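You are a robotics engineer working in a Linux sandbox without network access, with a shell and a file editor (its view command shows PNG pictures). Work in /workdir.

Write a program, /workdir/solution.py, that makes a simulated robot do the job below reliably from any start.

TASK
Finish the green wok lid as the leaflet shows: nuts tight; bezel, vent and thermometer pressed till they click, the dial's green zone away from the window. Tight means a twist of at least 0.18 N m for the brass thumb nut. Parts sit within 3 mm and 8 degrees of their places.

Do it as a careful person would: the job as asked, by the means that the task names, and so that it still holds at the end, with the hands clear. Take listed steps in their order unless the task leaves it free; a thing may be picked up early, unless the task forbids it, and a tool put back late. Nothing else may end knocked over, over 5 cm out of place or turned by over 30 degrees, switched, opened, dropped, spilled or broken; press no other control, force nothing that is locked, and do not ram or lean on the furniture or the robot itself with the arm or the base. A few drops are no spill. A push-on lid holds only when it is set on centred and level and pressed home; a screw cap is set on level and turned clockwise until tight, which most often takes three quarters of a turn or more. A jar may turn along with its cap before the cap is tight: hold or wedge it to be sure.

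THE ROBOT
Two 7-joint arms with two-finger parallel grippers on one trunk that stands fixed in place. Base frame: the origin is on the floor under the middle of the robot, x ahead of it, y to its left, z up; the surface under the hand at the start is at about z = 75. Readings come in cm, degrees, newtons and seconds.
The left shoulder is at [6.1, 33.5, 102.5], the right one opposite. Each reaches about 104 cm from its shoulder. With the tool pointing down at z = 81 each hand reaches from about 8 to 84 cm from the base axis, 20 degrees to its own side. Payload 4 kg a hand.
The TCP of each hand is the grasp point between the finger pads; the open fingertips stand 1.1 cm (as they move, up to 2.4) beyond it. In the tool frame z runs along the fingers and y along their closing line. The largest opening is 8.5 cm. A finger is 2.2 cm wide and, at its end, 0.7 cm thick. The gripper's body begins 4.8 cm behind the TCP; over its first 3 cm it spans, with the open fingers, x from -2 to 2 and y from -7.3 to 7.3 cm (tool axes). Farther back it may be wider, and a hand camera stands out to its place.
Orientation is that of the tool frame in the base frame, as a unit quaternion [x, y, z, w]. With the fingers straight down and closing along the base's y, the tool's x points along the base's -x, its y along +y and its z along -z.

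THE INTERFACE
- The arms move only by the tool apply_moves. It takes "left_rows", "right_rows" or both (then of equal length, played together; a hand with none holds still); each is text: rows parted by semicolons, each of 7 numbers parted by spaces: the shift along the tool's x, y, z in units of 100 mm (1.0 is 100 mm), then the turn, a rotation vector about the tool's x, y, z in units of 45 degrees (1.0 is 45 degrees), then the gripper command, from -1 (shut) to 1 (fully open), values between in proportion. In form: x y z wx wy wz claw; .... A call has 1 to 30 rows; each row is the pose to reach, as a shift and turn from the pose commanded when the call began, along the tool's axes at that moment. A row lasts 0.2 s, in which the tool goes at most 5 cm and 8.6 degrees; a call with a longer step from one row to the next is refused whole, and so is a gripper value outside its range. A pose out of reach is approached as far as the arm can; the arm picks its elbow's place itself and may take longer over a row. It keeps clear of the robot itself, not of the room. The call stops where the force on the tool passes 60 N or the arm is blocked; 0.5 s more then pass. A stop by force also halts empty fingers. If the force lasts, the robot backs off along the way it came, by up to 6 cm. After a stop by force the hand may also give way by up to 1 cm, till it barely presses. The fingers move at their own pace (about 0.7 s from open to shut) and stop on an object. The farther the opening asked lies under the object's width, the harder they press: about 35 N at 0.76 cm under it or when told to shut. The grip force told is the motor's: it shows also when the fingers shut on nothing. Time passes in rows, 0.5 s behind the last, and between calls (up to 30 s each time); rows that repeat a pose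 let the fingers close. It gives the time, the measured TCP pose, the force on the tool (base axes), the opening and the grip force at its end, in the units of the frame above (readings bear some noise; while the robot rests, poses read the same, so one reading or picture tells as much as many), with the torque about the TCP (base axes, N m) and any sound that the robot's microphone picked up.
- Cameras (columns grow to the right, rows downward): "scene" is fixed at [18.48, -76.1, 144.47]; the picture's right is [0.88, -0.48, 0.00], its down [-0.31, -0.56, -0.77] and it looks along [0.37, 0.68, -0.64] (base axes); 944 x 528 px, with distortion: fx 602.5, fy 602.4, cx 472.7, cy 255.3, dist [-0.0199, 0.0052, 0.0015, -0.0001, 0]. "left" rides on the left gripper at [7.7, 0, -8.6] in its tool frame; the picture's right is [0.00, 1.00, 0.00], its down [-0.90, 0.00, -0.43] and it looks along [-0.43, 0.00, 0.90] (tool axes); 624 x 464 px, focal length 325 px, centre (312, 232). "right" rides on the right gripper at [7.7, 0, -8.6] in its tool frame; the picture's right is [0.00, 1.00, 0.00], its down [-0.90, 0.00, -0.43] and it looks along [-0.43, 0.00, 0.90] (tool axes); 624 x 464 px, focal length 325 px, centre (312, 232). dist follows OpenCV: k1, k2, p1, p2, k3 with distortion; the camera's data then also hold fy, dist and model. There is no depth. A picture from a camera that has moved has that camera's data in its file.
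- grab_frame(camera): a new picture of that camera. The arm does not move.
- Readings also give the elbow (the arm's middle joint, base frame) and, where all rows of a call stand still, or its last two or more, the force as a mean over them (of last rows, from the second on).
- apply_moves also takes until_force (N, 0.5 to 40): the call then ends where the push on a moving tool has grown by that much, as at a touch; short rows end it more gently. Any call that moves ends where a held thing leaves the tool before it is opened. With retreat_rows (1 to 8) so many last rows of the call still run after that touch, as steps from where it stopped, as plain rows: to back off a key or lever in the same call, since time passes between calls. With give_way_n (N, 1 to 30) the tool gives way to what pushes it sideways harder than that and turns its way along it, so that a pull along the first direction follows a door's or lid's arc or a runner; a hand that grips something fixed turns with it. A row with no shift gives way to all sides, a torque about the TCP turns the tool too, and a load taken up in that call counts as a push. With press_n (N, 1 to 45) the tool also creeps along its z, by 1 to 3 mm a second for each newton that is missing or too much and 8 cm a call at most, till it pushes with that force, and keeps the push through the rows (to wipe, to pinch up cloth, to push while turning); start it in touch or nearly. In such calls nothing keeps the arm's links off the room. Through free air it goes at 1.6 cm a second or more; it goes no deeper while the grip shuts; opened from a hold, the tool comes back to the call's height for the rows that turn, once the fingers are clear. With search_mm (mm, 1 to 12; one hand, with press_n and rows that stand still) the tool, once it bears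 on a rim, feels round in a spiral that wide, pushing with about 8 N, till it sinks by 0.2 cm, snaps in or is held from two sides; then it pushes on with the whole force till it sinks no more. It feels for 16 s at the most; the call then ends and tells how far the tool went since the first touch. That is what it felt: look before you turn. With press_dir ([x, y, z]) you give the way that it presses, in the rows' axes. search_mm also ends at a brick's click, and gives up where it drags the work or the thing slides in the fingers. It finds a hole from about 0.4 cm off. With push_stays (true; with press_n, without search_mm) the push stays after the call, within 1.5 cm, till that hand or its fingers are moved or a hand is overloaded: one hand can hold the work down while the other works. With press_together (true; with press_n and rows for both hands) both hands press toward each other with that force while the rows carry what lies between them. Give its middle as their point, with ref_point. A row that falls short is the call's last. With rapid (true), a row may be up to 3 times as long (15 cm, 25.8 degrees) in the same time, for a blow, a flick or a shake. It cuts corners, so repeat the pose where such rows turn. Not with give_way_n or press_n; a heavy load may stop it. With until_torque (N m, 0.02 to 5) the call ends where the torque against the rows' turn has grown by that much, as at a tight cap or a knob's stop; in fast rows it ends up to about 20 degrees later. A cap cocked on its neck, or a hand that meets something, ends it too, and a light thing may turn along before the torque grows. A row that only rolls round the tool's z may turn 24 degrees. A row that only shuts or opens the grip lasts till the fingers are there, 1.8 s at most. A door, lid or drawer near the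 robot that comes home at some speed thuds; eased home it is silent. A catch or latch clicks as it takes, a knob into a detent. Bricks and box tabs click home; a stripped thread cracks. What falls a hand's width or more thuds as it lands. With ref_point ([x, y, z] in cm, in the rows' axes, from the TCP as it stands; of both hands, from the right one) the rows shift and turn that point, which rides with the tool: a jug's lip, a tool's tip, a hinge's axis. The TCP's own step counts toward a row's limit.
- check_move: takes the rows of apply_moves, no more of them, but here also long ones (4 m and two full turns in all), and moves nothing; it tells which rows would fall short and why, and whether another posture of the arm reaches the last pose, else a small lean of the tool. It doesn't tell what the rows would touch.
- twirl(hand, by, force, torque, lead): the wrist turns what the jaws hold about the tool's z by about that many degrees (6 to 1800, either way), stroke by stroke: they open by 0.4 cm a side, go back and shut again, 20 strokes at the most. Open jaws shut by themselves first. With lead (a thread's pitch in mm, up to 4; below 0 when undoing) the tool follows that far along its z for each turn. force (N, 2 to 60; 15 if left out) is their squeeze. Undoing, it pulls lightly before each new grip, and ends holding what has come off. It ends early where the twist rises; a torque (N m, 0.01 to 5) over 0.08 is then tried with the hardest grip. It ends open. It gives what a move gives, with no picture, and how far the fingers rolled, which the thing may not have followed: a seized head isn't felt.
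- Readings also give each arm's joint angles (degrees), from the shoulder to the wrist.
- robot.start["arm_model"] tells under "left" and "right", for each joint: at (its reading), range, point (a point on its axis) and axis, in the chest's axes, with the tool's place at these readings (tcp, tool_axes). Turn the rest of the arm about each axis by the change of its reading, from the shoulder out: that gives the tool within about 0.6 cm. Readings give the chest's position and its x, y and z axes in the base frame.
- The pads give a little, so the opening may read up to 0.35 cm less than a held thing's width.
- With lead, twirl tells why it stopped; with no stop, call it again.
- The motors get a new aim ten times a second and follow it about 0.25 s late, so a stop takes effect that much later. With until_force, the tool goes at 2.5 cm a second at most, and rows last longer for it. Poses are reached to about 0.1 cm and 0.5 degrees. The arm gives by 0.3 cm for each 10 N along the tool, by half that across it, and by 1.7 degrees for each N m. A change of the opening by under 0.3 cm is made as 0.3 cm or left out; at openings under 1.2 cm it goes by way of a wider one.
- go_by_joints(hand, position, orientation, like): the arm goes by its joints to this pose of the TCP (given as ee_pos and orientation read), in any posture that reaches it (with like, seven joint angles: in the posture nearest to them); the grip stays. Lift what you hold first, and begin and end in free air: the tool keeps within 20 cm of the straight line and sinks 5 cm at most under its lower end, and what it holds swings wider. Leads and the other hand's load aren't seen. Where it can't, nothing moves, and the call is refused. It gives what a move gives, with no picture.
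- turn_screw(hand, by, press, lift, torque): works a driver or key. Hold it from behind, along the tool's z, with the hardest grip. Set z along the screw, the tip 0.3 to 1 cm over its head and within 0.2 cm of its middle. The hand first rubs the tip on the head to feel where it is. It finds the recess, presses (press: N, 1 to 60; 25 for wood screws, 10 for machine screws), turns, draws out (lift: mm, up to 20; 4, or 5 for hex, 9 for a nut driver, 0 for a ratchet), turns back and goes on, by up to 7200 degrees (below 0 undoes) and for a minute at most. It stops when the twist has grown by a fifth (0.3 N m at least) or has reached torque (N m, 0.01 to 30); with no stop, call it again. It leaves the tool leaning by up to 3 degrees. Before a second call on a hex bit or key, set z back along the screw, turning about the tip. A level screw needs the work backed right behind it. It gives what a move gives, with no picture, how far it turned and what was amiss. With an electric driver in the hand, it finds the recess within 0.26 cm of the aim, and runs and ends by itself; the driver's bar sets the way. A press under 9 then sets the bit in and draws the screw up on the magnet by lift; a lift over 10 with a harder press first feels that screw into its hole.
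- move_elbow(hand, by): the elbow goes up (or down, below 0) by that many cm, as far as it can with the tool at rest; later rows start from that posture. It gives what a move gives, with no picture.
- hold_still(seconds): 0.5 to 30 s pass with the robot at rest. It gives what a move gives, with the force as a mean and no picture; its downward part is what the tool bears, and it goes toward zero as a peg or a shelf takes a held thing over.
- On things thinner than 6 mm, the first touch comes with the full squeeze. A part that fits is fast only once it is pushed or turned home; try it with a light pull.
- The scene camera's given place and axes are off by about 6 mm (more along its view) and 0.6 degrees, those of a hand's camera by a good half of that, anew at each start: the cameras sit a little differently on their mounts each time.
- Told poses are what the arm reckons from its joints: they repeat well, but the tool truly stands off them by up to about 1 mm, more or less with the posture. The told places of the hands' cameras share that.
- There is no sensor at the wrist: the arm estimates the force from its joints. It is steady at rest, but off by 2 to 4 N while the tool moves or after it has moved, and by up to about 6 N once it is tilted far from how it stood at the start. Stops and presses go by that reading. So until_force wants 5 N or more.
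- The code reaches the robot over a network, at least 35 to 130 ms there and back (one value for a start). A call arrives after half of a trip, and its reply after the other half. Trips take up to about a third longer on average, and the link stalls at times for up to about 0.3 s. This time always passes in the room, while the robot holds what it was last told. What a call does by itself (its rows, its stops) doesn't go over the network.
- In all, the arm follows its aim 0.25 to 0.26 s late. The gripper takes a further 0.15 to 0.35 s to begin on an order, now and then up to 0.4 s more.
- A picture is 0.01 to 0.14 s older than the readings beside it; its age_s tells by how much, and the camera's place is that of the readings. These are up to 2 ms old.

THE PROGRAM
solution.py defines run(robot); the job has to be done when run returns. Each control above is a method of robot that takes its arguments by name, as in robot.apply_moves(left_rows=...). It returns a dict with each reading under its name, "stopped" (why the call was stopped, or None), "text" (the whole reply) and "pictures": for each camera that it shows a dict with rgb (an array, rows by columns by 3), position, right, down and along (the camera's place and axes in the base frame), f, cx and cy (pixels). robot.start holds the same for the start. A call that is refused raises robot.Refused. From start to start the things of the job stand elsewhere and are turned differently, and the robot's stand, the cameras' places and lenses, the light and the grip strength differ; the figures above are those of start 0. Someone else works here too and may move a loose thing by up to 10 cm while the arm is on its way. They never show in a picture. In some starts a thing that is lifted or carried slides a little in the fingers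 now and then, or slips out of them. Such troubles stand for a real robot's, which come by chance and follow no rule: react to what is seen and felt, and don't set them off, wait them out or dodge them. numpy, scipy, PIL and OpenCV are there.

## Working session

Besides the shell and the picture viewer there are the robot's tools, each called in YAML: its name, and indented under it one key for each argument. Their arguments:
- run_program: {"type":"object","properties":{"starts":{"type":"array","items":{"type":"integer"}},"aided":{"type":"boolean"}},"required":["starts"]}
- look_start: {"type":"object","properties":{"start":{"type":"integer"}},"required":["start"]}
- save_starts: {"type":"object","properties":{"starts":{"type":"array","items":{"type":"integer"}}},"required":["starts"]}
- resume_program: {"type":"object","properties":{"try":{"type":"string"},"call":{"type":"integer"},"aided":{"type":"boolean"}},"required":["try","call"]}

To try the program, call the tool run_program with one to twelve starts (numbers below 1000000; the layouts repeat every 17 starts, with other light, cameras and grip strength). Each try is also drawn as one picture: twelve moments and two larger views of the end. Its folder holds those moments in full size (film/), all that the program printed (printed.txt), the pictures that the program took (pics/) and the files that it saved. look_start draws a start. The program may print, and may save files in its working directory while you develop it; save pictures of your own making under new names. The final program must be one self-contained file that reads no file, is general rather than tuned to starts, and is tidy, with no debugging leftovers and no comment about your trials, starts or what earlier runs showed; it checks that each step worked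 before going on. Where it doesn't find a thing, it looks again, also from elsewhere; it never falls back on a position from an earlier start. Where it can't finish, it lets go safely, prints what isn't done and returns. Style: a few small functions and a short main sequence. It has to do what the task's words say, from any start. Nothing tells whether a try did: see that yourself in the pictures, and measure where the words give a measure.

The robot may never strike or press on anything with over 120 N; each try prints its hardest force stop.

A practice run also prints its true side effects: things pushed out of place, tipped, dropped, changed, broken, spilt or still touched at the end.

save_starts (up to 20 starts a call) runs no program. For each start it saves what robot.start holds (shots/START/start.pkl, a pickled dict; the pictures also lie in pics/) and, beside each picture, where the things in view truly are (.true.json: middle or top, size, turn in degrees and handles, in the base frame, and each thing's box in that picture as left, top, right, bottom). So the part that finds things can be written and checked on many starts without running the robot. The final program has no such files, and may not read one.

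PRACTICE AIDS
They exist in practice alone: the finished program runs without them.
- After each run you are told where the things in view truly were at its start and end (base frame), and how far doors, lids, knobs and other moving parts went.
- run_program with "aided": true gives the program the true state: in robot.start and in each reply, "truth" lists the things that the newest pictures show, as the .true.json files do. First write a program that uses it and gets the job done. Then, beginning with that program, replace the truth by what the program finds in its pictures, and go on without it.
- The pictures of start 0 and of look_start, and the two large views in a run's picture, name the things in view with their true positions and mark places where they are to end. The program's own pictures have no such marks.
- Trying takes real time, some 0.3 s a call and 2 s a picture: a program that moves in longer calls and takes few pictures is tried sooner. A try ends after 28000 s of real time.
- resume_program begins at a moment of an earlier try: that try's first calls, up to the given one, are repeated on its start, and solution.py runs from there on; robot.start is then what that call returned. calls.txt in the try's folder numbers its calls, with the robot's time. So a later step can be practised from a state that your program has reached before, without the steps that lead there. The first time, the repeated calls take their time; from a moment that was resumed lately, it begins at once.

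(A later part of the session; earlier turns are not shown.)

run_program:
  starts: [85,86,87,88,89,91,92,93,95,97,99,100]
  aided: true

```text
start 85: the program ran to its end; ended at 1063 s after 392 calls; force stops 0; side effects: none; picture: runs/018_start85/film.png
truly, at the start (base frame, cm): green wok lid middle [67.8, -6.0, 80.5], turned -88.0 degrees; orange window seal middle [57.8, 23.8, 77.0], turned -87.0 degrees; window pane middle [65.9, 23.3, 77.0], turned -90.0 degrees; heat shield middle [75.8, -31.5, 76.3], turned -90.0 degrees; beech lid bar middle [62.8, -36.2, 75.8], turned 125.0 degrees; white heat washer middle [52.8, -27.4, 75.4], turned 1.0 degrees; black lid post middle [42.7, -25.4, 76.4], turned 10.0 degrees; white heat washer middle [49.8, -3.5, 75.4], turned -142.0 degrees; black lid post middle [47.7, -43.6, 76.4], turned 78.0 degrees; window bezel middle [63.9, 33.5, 75.6], turned 136.0 degrees; black vent grommet middle [86.7, 28.9, 75.7], turned 127.0 degrees; red steam valve middle [60.6, 7.8, 76.0], turned 119.0 degrees; lid thermometer middle [45.1, 8.2, 76.8], turned -43.0 degrees; brass thumb nut middle [53.6, -39.9, 75.7], turned 85.0 degrees; brass thumb nut middle [70.3, -24.7, 75.7], turned 132.0 degrees; eye nut middle [56.3, 44.4, 77.0], turned -90.0 degrees
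truly, at the end (base frame, cm): green wok lid middle [67.8, -5.9, 80.5], turned -88.0 degrees; orange window seal middle [57.8, 23.8, 77.0], turned -87.0 degrees; window pane middle [65.9, 23.3, 77.0], turned -90.0 degrees; heat shield middle [67.9, -5.9, 80.4], turned -88.0 degrees; beech lid bar middle [58.5, -16.9, 76.5], turned 138.0 degrees; black lid post middle [67.6, -0.7, 82.0], turned 56.0 degrees; black lid post middle [68.1, -11.2, 82.0], turned 86.0 degrees; window bezel middle [63.9, 33.5, 75.6], turned 136.0 degrees; black vent grommet middle [86.7, 28.9, 75.7], turned 127.0 degrees; red steam valve middle [60.6, 7.8, 76.0], turned 119.0 degrees; lid thermometer middle [45.1, 8.2, 76.8], turned -43.0 degrees; brass thumb nut middle [53.6, -39.9, 75.7], turned 85.0 degrees; brass thumb nut middle [70.3, -24.7, 75.7], turned 132.0 degrees; eye nut middle [56.3, 58.0, 77.0], turned -90.0 degrees; eye nut middle [56.3, 44.4, 77.0], turned -90.0 degrees; black grip end middle [63.3, 51.2, 76.5], turned -90.0 degrees
washer: the washer was let fall for the test
washer: the washer was let fall for the test
shield: the shield was let fall for the test
post: the post was let fall for the test
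post: the post was let fall for the test
bar: the bar was let fall for the test
bar: the bar cannot be taken
bar: the bar cannot be taken
bar: the bar cannot be taken
bar: the bar cannot be taken
bar: the bar cannot be taken
FAILED bar
Not done: bar, nut, nut, seal, pane, bezel, thermometer, grommet, valve

start 86: the program ran to its end; ended at 708 s after 238 calls; force stops 0; side effects: none; picture: runs/018_start86/film.png
truly, at the start (base frame, cm): green wok lid middle [60.4, -10.0, 80.5], turned -89.0 degrees; orange window seal middle [53.4, 17.8, 77.0], turned -91.0 degrees; window pane middle [60.2, 18.4, 77.0], turned -96.0 degrees; heat shield middle [70.8, -36.5, 76.3], turned -90.0 degrees; beech lid bar middle [61.6, -33.9, 75.8], turned -81.0 degrees; white heat washer middle [86.3, -40.0, 75.4], turned 138.0 degrees; black lid post middle [46.1, -42.8, 76.4], turned -68.0 degrees; white heat washer middle [41.4, -24.1, 75.4], turned 15.0 degrees; black lid post middle [55.1, -42.7, 76.4], turned -56.0 degrees; window bezel middle [85.2, 13.5, 75.6], turned -19.0 degrees; black vent grommet middle [51.8, 11.4, 76.5], turned -84.0 degrees; red steam valve middle [66.9, 14.8, 76.8], turned 87.0 degrees; lid thermometer middle [41.9, 24.3, 76.8], turned -144.0 degrees; brass thumb nut middle [51.1, -31.0, 75.7], turned 172.0 degrees; brass thumb nut middle [71.9, -47.9, 75.7], turned 104.0 degrees; eye nut middle [51.3, 39.4, 77.0], turned -90.0 degrees
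truly, at the end (base frame, cm): green wok lid middle [60.6, -9.9, 80.5], turned -89.0 degrees; orange window seal middle [53.4, 17.8, 77.0], turned -91.0 degrees; window pane middle [60.2, 18.4, 77.0], turned -96.0 degrees; heat shield middle [63.5, -9.8, 79.6], turned -89.0 degrees; beech lid bar middle [61.6, -33.9, 75.8], turned -81.0 degrees; white heat washer middle [60.6, -15.1, 79.9], turned 166.0 degrees; black lid post middle [46.1, -42.8, 76.4], turned -68.0 degrees; white heat washer middle [60.4, -4.7, 79.9], turned 53.0 degrees; black lid post middle [55.1, -42.7, 76.4], turned -56.0 degrees; window bezel middle [85.2, 13.5, 75.6], turned -19.0 degrees; black vent grommet middle [51.8, 11.4, 76.5], turned -84.0 degrees; red steam valve middle [66.9, 14.8, 76.8], turned 87.0 degrees; lid thermometer middle [41.9, 24.3, 76.8], turned -144.0 degrees; brass thumb nut middle [51.1, -31.0, 75.7], turned 172.0 degrees; brass thumb nut middle [71.9, -47.9, 75.7], turned 104.0 degrees; eye nut middle [51.3, 53.0, 77.0], turned -90.0 degrees
washer: the washer was let fall for the test
washer: the right arm did not get through: it fell short
washer: the washer has left the fingers
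shield: the shield was let fall for the test
shield: the shield cannot be taken
shield: the shield cannot be taken
shield: the shield cannot be taken
shield: the shield cannot be taken
shield: the shield cannot be taken
FAILED shield
Not done: shield, post, post, bar, nut, nut, seal, pane, bezel, thermometer, grommet, valve

start 87: the program ran to its end; ended at 679 s after 232 calls; force stops 0; side effects: none; picture: runs/018_start87/film.png
truly, at the start (base frame, cm): green wok lid middle [67.2, 2.7, 80.5], turned -85.0 degrees; orange window seal middle [58.1, 33.3, 77.0], turned -90.0 degrees; window pane middle [65.7, 33.7, 77.0], turned -94.0 degrees; heat shield middle [75.8, -21.5, 76.3], turned -90.0 degrees; beech lid bar middle [64.7, -17.3, 75.8], turned -1.0 degrees; white heat washer middle [61.7, -30.9, 75.4], turned -173.0 degrees; black lid post middle [51.9, -34.5, 76.4], turned 35.0 degrees; white heat washer middle [74.8, -36.9, 75.4], turned 40.0 degrees; black lid post middle [59.4, -37.7, 76.4], turned -51.0 degrees; window bezel middle [77.2, 24.0, 76.2], turned 93.0 degrees; black vent grommet middle [47.4, 1.3, 75.7], turned -5.0 degrees; red steam valve middle [59.8, 42.6, 76.0], turned 88.0 degrees; lid thermometer middle [62.4, 26.9, 77.6], turned -167.0 degrees; brass thumb nut middle [81.7, -29.3, 75.7], turned 92.0 degrees; brass thumb nut middle [42.6, -23.8, 75.7], turned 68.0 degrees
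truly, at the end (base frame, cm): green wok lid middle [67.3, 2.5, 80.5], turned -85.0 degrees; orange window seal middle [58.1, 33.3, 77.0], turned -90.0 degrees; window pane middle [65.7, 33.7, 77.0], turned -94.0 degrees; heat shield middle [70.3, 1.7, 79.6], turned -84.0 degrees; beech lid bar middle [64.7, -17.3, 75.8], turned -1.0 degrees; white heat washer middle [66.8, 7.7, 79.9], turned -164.0 degrees; black lid post middle [51.9, -34.5, 76.4], turned 35.0 degrees; white heat washer middle [67.7, -2.7, 79.9], turned 0.0 degrees; black lid post middle [59.4, -37.7, 76.4], turned -51.0 degrees; window bezel middle [77.2, 24.0, 76.2], turned 93.0 degrees; red steam valve middle [59.8, 42.6, 76.0], turned 88.0 degrees; lid thermometer middle [62.4, 26.9, 77.6], turned -167.0 degrees; brass thumb nut middle [81.7, -29.3, 75.7], turned 92.0 degrees; brass thumb nut middle [42.6, -23.8, 75.7], turned 68.0 degrees; eye nut middle [56.3, 54.4, 77.0], turned -90.0 degrees; eye nut middle [56.3, 61.2, 77.0], turned -90.0 degrees
washer: the washer was let fall for the test
washer: the washer was let fall for the test
shield: the shield was let fall for the test
shield: the shield cannot be taken
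shield: the shield cannot be taken
shield: the shield cannot be taken
shield: the shield cannot be taken
shield: the shield cannot be taken
FAILED shield
Not done: shield, post, post, bar, nut, nut, seal, pane, bezel, thermometer, grommet, valve

start 88: the program ran to its end; ended at 1396 s after 468 calls; force stops 0; side effects: none; picture: runs/018_start88/film.png
truly, at the start (base frame, cm): green wok lid middle [69.6, -7.7, 80.5], turned -89.0 degrees; orange window seal middle [63.1, 23.3, 77.0], turned -90.0 degrees; window pane middle [70.9, 23.3, 77.0], turned -90.0 degrees; heat shield middle [80.8, -31.5, 76.3], turned -90.0 degrees; beech lid bar middle [75.2, -35.0, 75.8], turned -83.0 degrees; white heat washer middle [50.5, -2.1, 75.4], turned -153.0 degrees; black lid post middle [49.5, -17.5, 76.4], turned -24.0 degrees; white heat washer middle [62.4, -36.6, 75.4], turned -2.0 degrees; black lid post middle [48.6, -25.4, 76.4], turned -51.0 degrees; window bezel middle [61.4, 31.6, 75.6], turned -110.0 degrees; black vent grommet middle [79.3, 31.1, 75.7], turned 37.0 degrees; red steam valve middle [72.8, 15.9, 76.8], turned -76.0 degrees; lid thermometer middle [43.3, 3.4, 76.8], turned -150.0 degrees; brass thumb nut middle [63.4, -49.4, 75.7], turned 170.0 degrees; brass thumb nut middle [69.1, -29.5, 75.7], turned 28.0 degrees
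truly, at the end (base frame, cm): green wok lid middle [67.5, -7.5, 80.5], turned -89.0 degrees; orange window seal middle [63.1, 23.3, 77.0], turned -90.0 degrees; window pane middle [70.9, 23.3, 77.0], turned -90.0 degrees; heat shield middle [67.6, -7.6, 80.4], turned -89.0 degrees; beech lid bar middle [67.4, -7.5, 84.2], turned -89.0 degrees; black lid post middle [67.5, -2.4, 82.0], turned -28.0 degrees; black lid post middle [67.6, -12.7, 82.0], turned -33.0 degrees; window bezel middle [61.4, 31.6, 75.6], turned -110.0 degrees; black vent grommet middle [79.3, 31.1, 75.7], turned 37.0 degrees; red steam valve middle [72.8, 15.9, 76.8], turned -76.0 degrees; brass thumb nut middle [67.4, -2.3, 85.6], turned 21.0 degrees; eye nut middle [61.3, 51.2, 77.0], turned -90.0 degrees; eye nut middle [61.3, 58.0, 77.0], turned -90.0 degrees; eye nut middle [61.3, 44.4, 77.0], turned -90.0 degrees; black grip end middle [68.3, 51.2, 76.5], turned -90.0 degrees; beech grip end middle [68.3, 58.0, 76.5], turned -90.0 degrees
washer: the washer was let fall for the test
washer: the washer was let fall for the test
shield: the shield was let fall for the test
post: the post was let fall for the test
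post: the post was let fall for the test
bar: the bar was let fall for the test
nut: the nut was let fall for the test
nut: the nut is not to be seen
nut: the nut is not to be seen
nut: the nut is not to be seen
nut: the nut is not to be seen
nut: the nut is not to be seen
nut: the nut is not where it seemed to be
FAILED nut
Not done: nut, seal, pane, bezel, thermometer, grommet, valve

start 89: the program ran to its end; ended at 1089 s after 429 calls; force stops 0; side effects: none; picture: runs/018_start89/film.png
truly, at the start (base frame, cm): green wok lid middle [66.2, 1.5, 80.5], turned -84.0 degrees; orange window seal middle [58.8, 28.6, 77.0], turned -92.0 degrees; window pane middle [66.1, 28.4, 77.0], turned -96.0 degrees; heat shield middle [75.8, -26.5, 76.3], turned -90.0 degrees; beech lid bar middle [73.2, -39.1, 75.8], turned 156.0 degrees; white heat washer middle [67.5, -17.2, 75.4], turned 138.0 degrees; black lid post middle [43.5, -5.8, 76.4], turned -14.0 degrees; white heat washer middle [51.4, -20.8, 75.4], turned -126.0 degrees; black lid post middle [60.2, -22.2, 76.4], turned 50.0 degrees; window bezel middle [76.4, 24.7, 76.4], turned -94.0 degrees; black vent grommet middle [65.7, 36.4, 75.7], turned 120.0 degrees; red steam valve middle [58.0, 34.0, 76.0], turned -85.0 degrees; lid thermometer middle [83.1, 33.0, 76.8], turned -65.0 degrees; brass thumb nut middle [51.1, -41.4, 75.7], turned 142.0 degrees; brass thumb nut middle [54.0, -34.6, 75.7], turned 37.0 degrees
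truly, at the end (base frame, cm): green wok lid middle [66.2, 1.9, 80.5], turned -84.0 degrees; window pane middle [60.7, 1.4, 80.2], turned -121.0 degrees; heat shield middle [75.8, -26.5, 76.3], turned -90.0 degrees; beech lid bar middle [73.2, -39.1, 75.8], turned 156.0 degrees; white heat washer middle [67.5, -17.2, 75.4], turned 138.0 degrees; black lid post middle [43.5, -5.8, 76.4], turned -14.0 degrees; white heat washer middle [51.4, -20.8, 75.4], turned -126.0 degrees; black lid post middle [60.2, -22.2, 76.4], turned 50.0 degrees; window bezel middle [60.7, 1.4, 80.2], turned 0.0 degrees; black vent grommet middle [71.6, 6.5, 79.7], turned 103.0 degrees; red steam valve middle [71.6, 6.5, 80.6], turned 144.0 degrees; lid thermometer middle [72.2, -1.1, 78.9], turned -84.0 degrees; brass thumb nut middle [51.1, -41.4, 75.7], turned 142.0 degrees; brass thumb nut middle [54.0, -34.6, 75.7], turned 37.0 degrees; eye nut middle [56.3, 49.4, 77.0], turned -90.0 degrees; black grip end middle [63.3, 56.2, 76.5], turned -90.0 degrees
bezel: the bezel was let fall for the test
bezel: the bezel is not where it seemed to be
bezel: the right arm did not get through: it fell short
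thermometer: the thermometer was let fall for the test
thermometer: the right arm did not get through: it fell short
thermometer: the thermometer is not on its place
grommet: the grommet was let fall for the test
valve: the fingers did not get the valve
Not done: washer, washer, shield, post, post, bar, nut, nut

start 91: the program ran to its end; ended at 1211 s after 444 calls; force stops 0; side effects: none; picture: runs/018_start91/film.png
truly, at the start (base frame, cm): green wok lid middle [50.7, 1.8, 80.5], turned -174.0 degrees; orange window seal middle [58.1, 33.3, 77.0], turned -90.0 degrees; window pane middle [66.3, 32.7, 77.0], turned -89.0 degrees; heat shield middle [75.8, -21.5, 76.3], turned -90.0 degrees; beech lid bar middle [78.0, -34.3, 75.8], turned 167.0 degrees; white heat washer middle [53.0, -23.0, 75.4], turned -7.0 degrees; black lid post middle [76.9, 14.0, 76.4], turned -155.0 degrees; white heat washer middle [84.4, -24.5, 75.4], turned -151.0 degrees; black lid post middle [75.8, -11.1, 76.4], turned 153.0 degrees; window bezel middle [75.1, 30.3, 76.4], turned 1.0 degrees; black vent grommet middle [64.8, 43.4, 75.7], turned -125.0 degrees; red steam valve middle [77.5, 3.8, 76.0], turned -55.0 degrees; lid thermometer middle [74.6, 42.3, 76.8], turned -13.0 degrees; brass thumb nut middle [68.1, -19.8, 75.7], turned -71.0 degrees; brass thumb nut middle [60.1, -19.6, 75.7], turned -34.0 degrees; eye nut middle [56.3, 54.4, 77.0], turned -90.0 degrees
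truly, at the end (base frame, cm): green wok lid middle [50.7, 1.8, 80.5], turned -174.0 degrees; orange window seal middle [58.1, 33.3, 77.0], turned -90.0 degrees; window pane middle [66.3, 32.7, 77.0], turned -89.0 degrees; heat shield middle [50.7, 1.8, 80.4], turned 7.0 degrees; beech lid bar middle [51.0, -1.4, 80.8], turned -174.0 degrees; black lid post middle [55.9, 2.4, 82.0], turned -161.0 degrees; black lid post middle [45.5, 1.2, 82.0], turned -167.0 degrees; window bezel middle [75.1, 30.3, 76.4], turned 1.0 degrees; black vent grommet middle [64.8, 43.4, 75.7], turned -125.0 degrees; red steam valve middle [77.5, 3.8, 76.0], turned -55.0 degrees; lid thermometer middle [74.6, 42.3, 76.8], turned -13.0 degrees; brass thumb nut middle [68.1, -19.8, 75.7], turned -69.0 degrees; brass thumb nut middle [60.1, -19.6, 75.7], turned -34.0 degrees; eye nut middle [56.3, 54.4, 77.0], turned -90.0 degrees; eye nut middle [56.3, 61.2, 77.0], turned -90.0 degrees; eye nut middle [56.3, 68.0, 77.0], turned -90.0 degrees
washer: the fingers did not get the washer
washer: the washer was let fall for the test
shield: the shield was let fall for the test
shield: the fingers did not get the shield
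shield: the shield cannot be taken
shield: the shield cannot be taken
shield: the shield cannot be taken
post: the post was let fall for the test
post: the post was let fall for the test
bar: the bar was let fall for the test
bar: the bar cannot be taken
bar: the bar cannot be taken
bar: the bar cannot be taken
bar: the bar cannot be taken
bar: the bar cannot be taken
FAILED bar
Not done: bar, nut, nut, seal, pane, bezel, thermometer, grommet, valve

start 92: the program ran to its end; ended at 657 s after 235 calls; force stops 0; side effects: none; picture: runs/018_start92/film.png
truly, at the start (base frame, cm): green wok lid middle [49.2, 0.8, 80.5], turned 92.0 degrees; orange window seal middle [58.1, 33.3, 77.0], turned -90.0 degrees; window pane middle [65.1, 33.1, 77.0], turned -96.0 degrees; heat shield middle [75.3, -21.4, 76.3], turned -91.0 degrees; beech lid bar middle [68.1, -19.6, 75.8], turned -93.0 degrees; white heat washer middle [54.9, -23.9, 75.4], turned -49.0 degrees; black lid post middle [58.6, -34.4, 76.4], turned 71.0 degrees; white heat washer middle [82.6, -26.3, 75.4], turned 77.0 degrees; black lid post middle [76.0, 3.0, 76.4], turned -25.0 degrees; window bezel middle [77.7, 29.7, 76.2], turned 145.0 degrees; black vent grommet middle [61.8, 41.1, 75.7], turned 67.0 degrees; red steam valve middle [77.2, 19.8, 76.0], turned 32.0 degrees; lid thermometer middle [68.7, 8.7, 76.8], turned -66.0 degrees; brass thumb nut middle [62.9, -23.3, 75.7], turned 74.0 degrees; brass thumb nut middle [66.5, -1.8, 75.7], turned 78.0 degrees
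truly, at the end (base frame, cm): green wok lid middle [49.3, 0.8, 80.5], turned 92.0 degrees; orange window seal middle [58.1, 33.3, 77.0], turned -90.0 degrees; window pane middle [65.1, 33.1, 77.0], turned -96.0 degrees; heat shield middle [52.8, 0.9, 80.3], turned -89.0 degrees; beech lid bar middle [68.1, -19.6, 75.8], turned -93.0 degrees; white heat washer middle [49.5, -4.4, 79.9], turned -17.0 degrees; black lid post middle [58.6, -34.4, 76.4], turned 71.0 degrees; white heat washer middle [49.2, 6.0, 79.9], turned 120.0 degrees; black lid post middle [76.0, 3.0, 76.4], turned -25.0 degrees; window bezel middle [77.7, 29.7, 76.2], turned 145.0 degrees; black vent grommet middle [61.8, 41.1, 75.7], turned 67.0 degrees; red steam valve middle [77.2, 19.8, 76.0], turned 32.0 degrees; lid thermometer middle [68.7, 8.7, 76.8], turned -66.0 degrees; brass thumb nut middle [62.9, -23.3, 75.7], turned 74.0 degrees; brass thumb nut middle [66.5, -1.8, 75.7], turned 78.0 degrees; eye nut middle [56.3, 54.4, 77.0], turned -90.0 degrees
washer: the washer was let fall for the test
washer: the washer was let fall for the test
shield: the shield was let fall for the test
shield: the shield cannot be taken
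shield: the shield cannot be taken
shield: the shield cannot be taken
shield: the shield cannot be taken
shield: the shield cannot be taken
FAILED shield
Not done: shield, post, post, bar, nut, nut, seal, pane, bezel, thermometer, grommet, valve

start 93: the program ran to its end; ended at 973 s after 385 calls; force stops 0; side effects: none; picture: runs/018_start93/film.png
truly, at the start (base frame, cm): green wok lid middle [60.3, -11.0, 80.5], turned -90.0 degrees; orange window seal middle [53.8, 18.1, 77.0], turned -96.0 degrees; window pane middle [60.9, 17.8, 77.0], turned -85.0 degrees; heat shield middle [70.8, -36.5, 76.3], turned -90.0 degrees; beech lid bar middle [59.2, -50.5, 75.8], turned 16.0 degrees; white heat washer middle [58.8, -37.6, 75.4], turned -40.0 degrees; black lid post middle [65.0, -36.3, 76.4], turned 94.0 degrees; white heat washer middle [75.6, -30.0, 75.4], turned 166.0 degrees; black lid post middle [36.5, -37.2, 76.4], turned 157.0 degrees; window bezel middle [65.7, 30.1, 75.6], turned -94.0 degrees; black vent grommet middle [66.8, 17.9, 76.5], turned 108.0 degrees; red steam valve middle [52.8, 5.7, 76.0], turned -27.0 degrees; lid thermometer middle [85.0, 15.3, 76.8], turned -128.0 degrees; brass thumb nut middle [37.8, -14.3, 75.7], turned 40.0 degrees; brass thumb nut middle [46.3, -40.4, 75.7], turned -45.0 degrees; eye nut middle [51.3, 39.4, 77.0], turned -90.0 degrees
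truly, at the end (base frame, cm): green wok lid middle [60.3, -11.0, 80.5], turned -90.0 degrees; beech lid bar middle [59.2, -50.5, 75.8], turned 16.0 degrees; white heat washer middle [58.8, -37.6, 75.4], turned -40.0 degrees; black lid post middle [65.0, -36.3, 76.4], turned 94.0 degrees; black lid post middle [36.5, -37.2, 76.4], turned 157.0 degrees; red steam valve middle [52.8, 5.7, 76.0], turned -27.0 degrees; brass thumb nut middle [37.8, -14.3, 75.7], turned 40.0 degrees; brass thumb nut middle [46.3, -40.4, 75.7], turned -45.0 degrees; eye nut middle [51.3, 53.0, 77.0], turned -90.0 degrees; eye nut middle [51.3, 46.2, 77.0], turned -90.0 degrees; beech grip end middle [58.3, 53.0, 76.5], turned -90.0 degrees; eye nut middle [51.3, 39.4, 77.0], turned -90.0 degrees; black grip end middle [58.3, 46.2, 76.5], turned -90.0 degrees; green grip end middle [58.3, 39.4, 76.5], turned -90.0 degrees; black long grip middle [65.8, 53.0, 78.1], turned -90.0 degrees; beech long grip middle [65.8, 46.2, 78.1], turned -90.0 degrees
bezel: the bezel was let fall for the test
thermometer: the thermometer was let fall for the test
thermometer: the thermometer has left the fingers
grommet: the grommet was let fall for the test
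grommet: the grommet has left the fingers
grommet: the right arm did not get through: it fell short
grommet: the right arm did not get through: it fell short
grommet: the right arm did not get through: it fell short
grommet: the right arm did not get through: it fell short
FAILED grommet
Not done: grommet, valve, washer, washer, shield, post, post, bar, nut, nut

start 95: the program ran to its end; ended at 705 s after 260 calls; force stops 0; side effects: none; picture: runs/018_start95/film.png
truly, at the start (base frame, cm): green wok lid middle [60.8, -12.0, 80.5], turned 180.0 degrees; orange window seal middle [53.4, 17.8, 77.0], turned -81.0 degrees; window pane middle [61.6, 17.9, 77.0], turned -100.0 degrees; heat shield middle [70.8, -36.5, 76.3], turned -90.0 degrees; beech lid bar middle [60.5, -45.0, 75.8], turned 113.0 degrees; white heat washer middle [45.9, -34.2, 75.4], turned -69.0 degrees; black lid post middle [41.9, -40.7, 76.4], turned -42.0 degrees; white heat washer middle [31.0, -26.5, 75.4], turned -2.0 degrees; black lid post middle [53.6, -30.8, 76.4], turned -72.0 degrees; window bezel middle [72.3, 10.5, 76.3], turned 66.0 degrees; black vent grommet middle [42.9, 1.7, 75.7], turned -157.0 degrees; red steam valve middle [46.0, 19.4, 76.0], turned 107.0 degrees; lid thermometer middle [80.2, 24.7, 76.8], turned -128.0 degrees; brass thumb nut middle [41.8, -23.9, 75.7], turned -163.0 degrees; brass thumb nut middle [40.8, -47.5, 75.7], turned -73.0 degrees; eye nut middle [51.3, 39.4, 77.0], turned -90.0 degrees
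truly, at the end (base frame, cm): green wok lid middle [60.8, -12.0, 80.5], turned 180.0 degrees; heat shield middle [70.8, -36.5, 76.3], turned -90.0 degrees; beech lid bar middle [60.5, -45.0, 75.8], turned 113.0 degrees; white heat washer middle [45.9, -34.2, 75.4], turned -69.0 degrees; black lid post middle [41.9, -40.7, 76.4], turned -42.0 degrees; white heat washer middle [31.0, -26.5, 75.4], turned -2.0 degrees; black lid post middle [53.6, -30.8, 76.4], turned -72.0 degrees; window bezel middle [60.9, -6.4, 80.2], turned 46.0 degrees; black vent grommet middle [42.9, 1.7, 75.7], turned -157.0 degrees; red steam valve middle [46.0, 19.4, 76.0], turned 107.0 degrees; brass thumb nut middle [41.8, -23.9, 75.7], turned -163.0 degrees; brass thumb nut middle [40.8, -47.5, 75.7], turned -73.0 degrees; eye nut middle [51.3, 53.0, 77.0], turned -90.0 degrees; eye nut middle [51.3, 46.2, 77.0], turned -90.0 degrees; beech grip end middle [58.3, 53.0, 76.5], turned -90.0 degrees; eye nut middle [51.3, 39.4, 77.0], turned -90.0 degrees
bezel: the bezel was let fall for the test
thermometer: the thermometer was let fall for the test
thermometer: the thermometer is not on its place
thermometer: the thermometer is not to be seen
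thermometer: the thermometer is not to be seen
thermometer: the thermometer is not where it seemed to be
thermometer: the thermometer is not to be seen
FAILED thermometer
Not done: thermometer, grommet, valve, washer, washer, shield, post, post, bar, nut, nut

start 97: the program ran to its end; ended at 689 s after 258 calls; force stops 0; side effects: none; picture: runs/018_start97/film.png
truly, at the start (base frame, cm): green wok lid middle [64.2, 5.0, 80.5], turned -2.0 degrees; orange window seal middle [58.1, 33.3, 77.0], turned -90.0 degrees; window pane middle [65.8, 33.4, 77.0], turned -85.0 degrees; heat shield middle [75.8, -21.5, 76.3], turned -90.0 degrees; beech lid bar middle [65.5, -18.0, 75.8], turned -99.0 degrees; white heat washer middle [57.1, -25.8, 75.4], turned -80.0 degrees; black lid post middle [53.6, -37.4, 76.4], turned 125.0 degrees; white heat washer middle [86.4, -18.0, 75.4], turned 159.0 degrees; black lid post middle [51.3, -31.6, 76.4], turned -86.0 degrees; window bezel middle [52.5, 43.5, 75.6], turned 17.0 degrees; black vent grommet middle [50.2, 28.6, 75.7], turned 104.0 degrees; red steam valve middle [68.1, 42.2, 76.0], turned 98.0 degrees; lid thermometer middle [62.2, 26.2, 77.6], turned 144.0 degrees; brass thumb nut middle [57.7, -14.8, 75.7], turned 166.0 degrees; brass thumb nut middle [73.5, -34.3, 75.7], turned -170.0 degrees; eye nut middle [56.3, 54.4, 77.0], turned -90.0 degrees
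truly, at the end (base frame, cm): green wok lid middle [64.3, 5.0, 80.5], turned -2.0 degrees; window pane middle [64.1, -0.6, 80.2], turned -117.0 degrees; heat shield middle [75.8, -21.5, 76.3], turned -90.0 degrees; beech lid bar middle [65.5, -18.0, 75.8], turned -99.0 degrees; white heat washer middle [57.1, -25.8, 75.4], turned -80.0 degrees; black lid post middle [53.6, -37.4, 76.4], turned 125.0 degrees; white heat washer middle [86.4, -18.0, 75.4], turned 159.0 degrees; black lid post middle [51.3, -31.6, 76.4], turned -86.0 degrees; window bezel middle [64.1, -0.6, 80.2], turned -12.0 degrees; black vent grommet middle [50.2, 28.6, 75.7], turned 104.0 degrees; red steam valve middle [68.1, 42.2, 76.0], turned 98.0 degrees; lid thermometer middle [60.8, 27.6, 77.8], turned -101.0 degrees; brass thumb nut middle [57.7, -14.8, 75.7], turned 166.0 degrees; brass thumb nut middle [73.5, -34.3, 75.7], turned -170.0 degrees; eye nut middle [56.3, 54.4, 77.0], turned -90.0 degrees; eye nut middle [56.3, 61.2, 77.0], turned -90.0 degrees
bezel: the bezel was let fall for the test
thermometer: the thermometer was let fall for the test
thermometer: the thermometer cannot be taken
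thermometer: the thermometer cannot be taken
thermometer: the thermometer cannot be taken
thermometer: the thermometer cannot be taken
thermometer: the thermometer cannot be taken
FAILED thermometer
Not done: thermometer, grommet, valve, washer, washer, shield, post, post, bar, nut, nut

start 99: the program ran to its end; ended at 696 s after 244 calls; force stops 0; side effects: none; picture: runs/018_start99/film.png
truly, at the start (base frame, cm): green wok lid middle [65.3, -6.0, 80.5], turned -90.0 degrees; orange window seal middle [58.1, 23.3, 77.0], turned -90.0 degrees; window pane middle [65.9, 23.3, 77.0], turned -90.0 degrees; heat shield middle [75.8, -31.5, 76.3], turned -90.0 degrees; beech lid bar middle [64.9, -36.0, 75.8], turned -78.0 degrees; white heat washer middle [52.2, -27.8, 75.4], turned 70.0 degrees; black lid post middle [57.4, -28.2, 76.4], turned -88.0 degrees; white heat washer middle [44.6, -41.7, 75.4], turned 112.0 degrees; black lid post middle [46.9, -12.7, 76.4], turned 74.0 degrees; window bezel middle [73.6, 27.6, 76.3], turned -165.0 degrees; black vent grommet middle [70.6, 12.5, 76.5], turned -92.0 degrees; red steam valve middle [48.2, 2.1, 76.0], turned -54.0 degrees; lid thermometer middle [47.0, 28.9, 76.8], turned -122.0 degrees; brass thumb nut middle [85.1, -38.6, 75.7], turned 75.0 degrees; brass thumb nut middle [54.3, -36.4, 75.7], turned 166.0 degrees; eye nut middle [56.3, 44.4, 77.0], turned -90.0 degrees
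truly, at the end (base frame, cm): green wok lid middle [65.3, -6.0, 80.5], turned -90.0 degrees; window pane middle [59.7, -5.9, 80.2], turned -110.0 degrees; heat shield middle [75.8, -31.5, 76.3], turned -90.0 degrees; beech lid bar middle [64.9, -36.0, 75.8], turned -78.0 degrees; white heat washer middle [52.2, -27.8, 75.4], turned 70.0 degrees; black lid post middle [57.4, -28.2, 76.4], turned -88.0 degrees; white heat washer middle [44.6, -41.7, 75.4], turned 112.0 degrees; black lid post middle [46.9, -12.7, 76.4], turned 74.0 degrees; window bezel middle [59.7, -5.9, 80.2], turned -153.0 degrees; black vent grommet middle [70.6, 12.5, 76.5], turned -92.0 degrees; red steam valve middle [48.2, 2.1, 76.0], turned -54.0 degrees; lid thermometer middle [42.0, 32.4, 76.8], turned -171.0 degrees; brass thumb nut middle [85.1, -38.6, 75.7], turned 75.0 degrees; brass thumb nut middle [54.3, -36.4, 75.7], turned 166.0 degrees; eye nut middle [56.3, 51.2, 77.0], turned -90.0 degrees; eye nut middle [56.3, 58.0, 77.0], turned -90.0 degrees
bezel: the bezel was let fall for the test
thermometer: the thermometer was let fall for the test
thermometer: the right arm did not get through: it fell short
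thermometer: the right arm did not get through: it fell short
thermometer: the right arm did not get through: it fell short
thermometer: the right arm did not get through: it fell short
thermometer: the right arm did not get through: it fell short
FAILED thermometer
Not done: thermometer, grommet, valve, washer, washer, shield, post, post, bar, nut, nut

start 100: the program ran to its end; ended at 958 s after 406 calls; force stops 0; side effects: none; picture: runs/018_start100/film.png
truly, at the start (base frame, cm): green wok lid middle [62.6, -3.0, 80.5], turned -87.0 degrees; orange window seal middle [53.1, 28.3, 77.0], turned -90.0 degrees; window pane middle [60.7, 27.8, 77.0], turned -95.0 degrees; heat shield middle [70.8, -26.5, 76.3], turned -90.0 degrees; beech lid bar middle [60.2, -30.5, 75.8], turned -87.0 degrees; white heat washer middle [80.4, -34.8, 75.4], turned -153.0 degrees; black lid post middle [54.5, -25.0, 76.4], turned -88.0 degrees; white heat washer middle [37.6, -18.5, 75.4], turned 109.0 degrees; black lid post middle [45.3, -24.2, 76.4], turned 117.0 degrees; window bezel middle [36.6, 30.4, 75.6], turned -152.0 degrees; black vent grommet middle [39.8, -8.6, 75.7], turned -162.0 degrees; red steam valve middle [40.9, 8.0, 76.0], turned -49.0 degrees; lid thermometer middle [40.4, 17.6, 76.8], turned 160.0 degrees; brass thumb nut middle [63.0, -42.8, 75.7], turned 66.0 degrees; brass thumb nut middle [31.9, -18.2, 75.7], turned 101.0 degrees
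truly, at the end (base frame, cm): green wok lid middle [62.3, -3.1, 80.5], turned -87.0 degrees; window pane middle [56.7, -3.4, 80.2], turned -123.0 degrees; beech lid bar middle [60.2, -30.5, 75.8], turned -87.0 degrees; black lid post middle [54.5, -25.0, 76.4], turned -88.0 degrees; white heat washer middle [37.6, -18.5, 75.4], turned 109.0 degrees; black lid post middle [45.3, -24.2, 76.4], turned 117.0 degrees; window bezel middle [56.7, -3.4, 80.2], turned 160.0 degrees; red steam valve middle [98.0, 20.0, 76.0], turned -81.0 degrees; brass thumb nut middle [63.0, -42.8, 75.7], turned 66.0 degrees; brass thumb nut middle [31.9, -18.2, 75.7], turned 101.0 degrees; eye nut middle [51.3, 56.2, 77.0], turned -90.0 degrees; eye nut middle [51.3, 49.4, 77.0], turned -90.0 degrees; black grip end middle [58.3, 56.2, 76.5], turned -90.0 degrees; green grip end middle [58.3, 49.4, 76.5], turned -90.0 degrees; beech grip end middle [58.3, 63.0, 76.5], turned -90.0 degrees; beech long grip middle [65.8, 56.2, 78.1], turned -90.0 degrees
bezel: the bezel was let fall for the test
thermometer: the thermometer was let fall for the test
grommet: the grommet was let fall for the test
valve: the valve was let fall for the test
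valve: the valve is not to be seen
valve: the valve is not to be seen
valve: the valve is not to be seen
valve: the valve is not to be seen
valve: the valve is not to be seen
FAILED valve
Not done: valve, washer, washer, shield, post, post, bar, nut, nut
```

```bash
cd /workdir; ls; wc -l src/*
```

```text
__pycache__
build.sh
dev
lg
lgx
pics
runs
shots
solution.py
src
src_old2
src_old3
start0
v
   89 src/a_geom.py
  235 src/b_shapes.py
  178 src/c_camera.py
   53 src/d_room.py
  178 src/e_arm.py
  178 src/f_plan.py
  203 src/g_sight.py
  146 src/h_bench.py
  402 src/i_work.py
 1662 total
```

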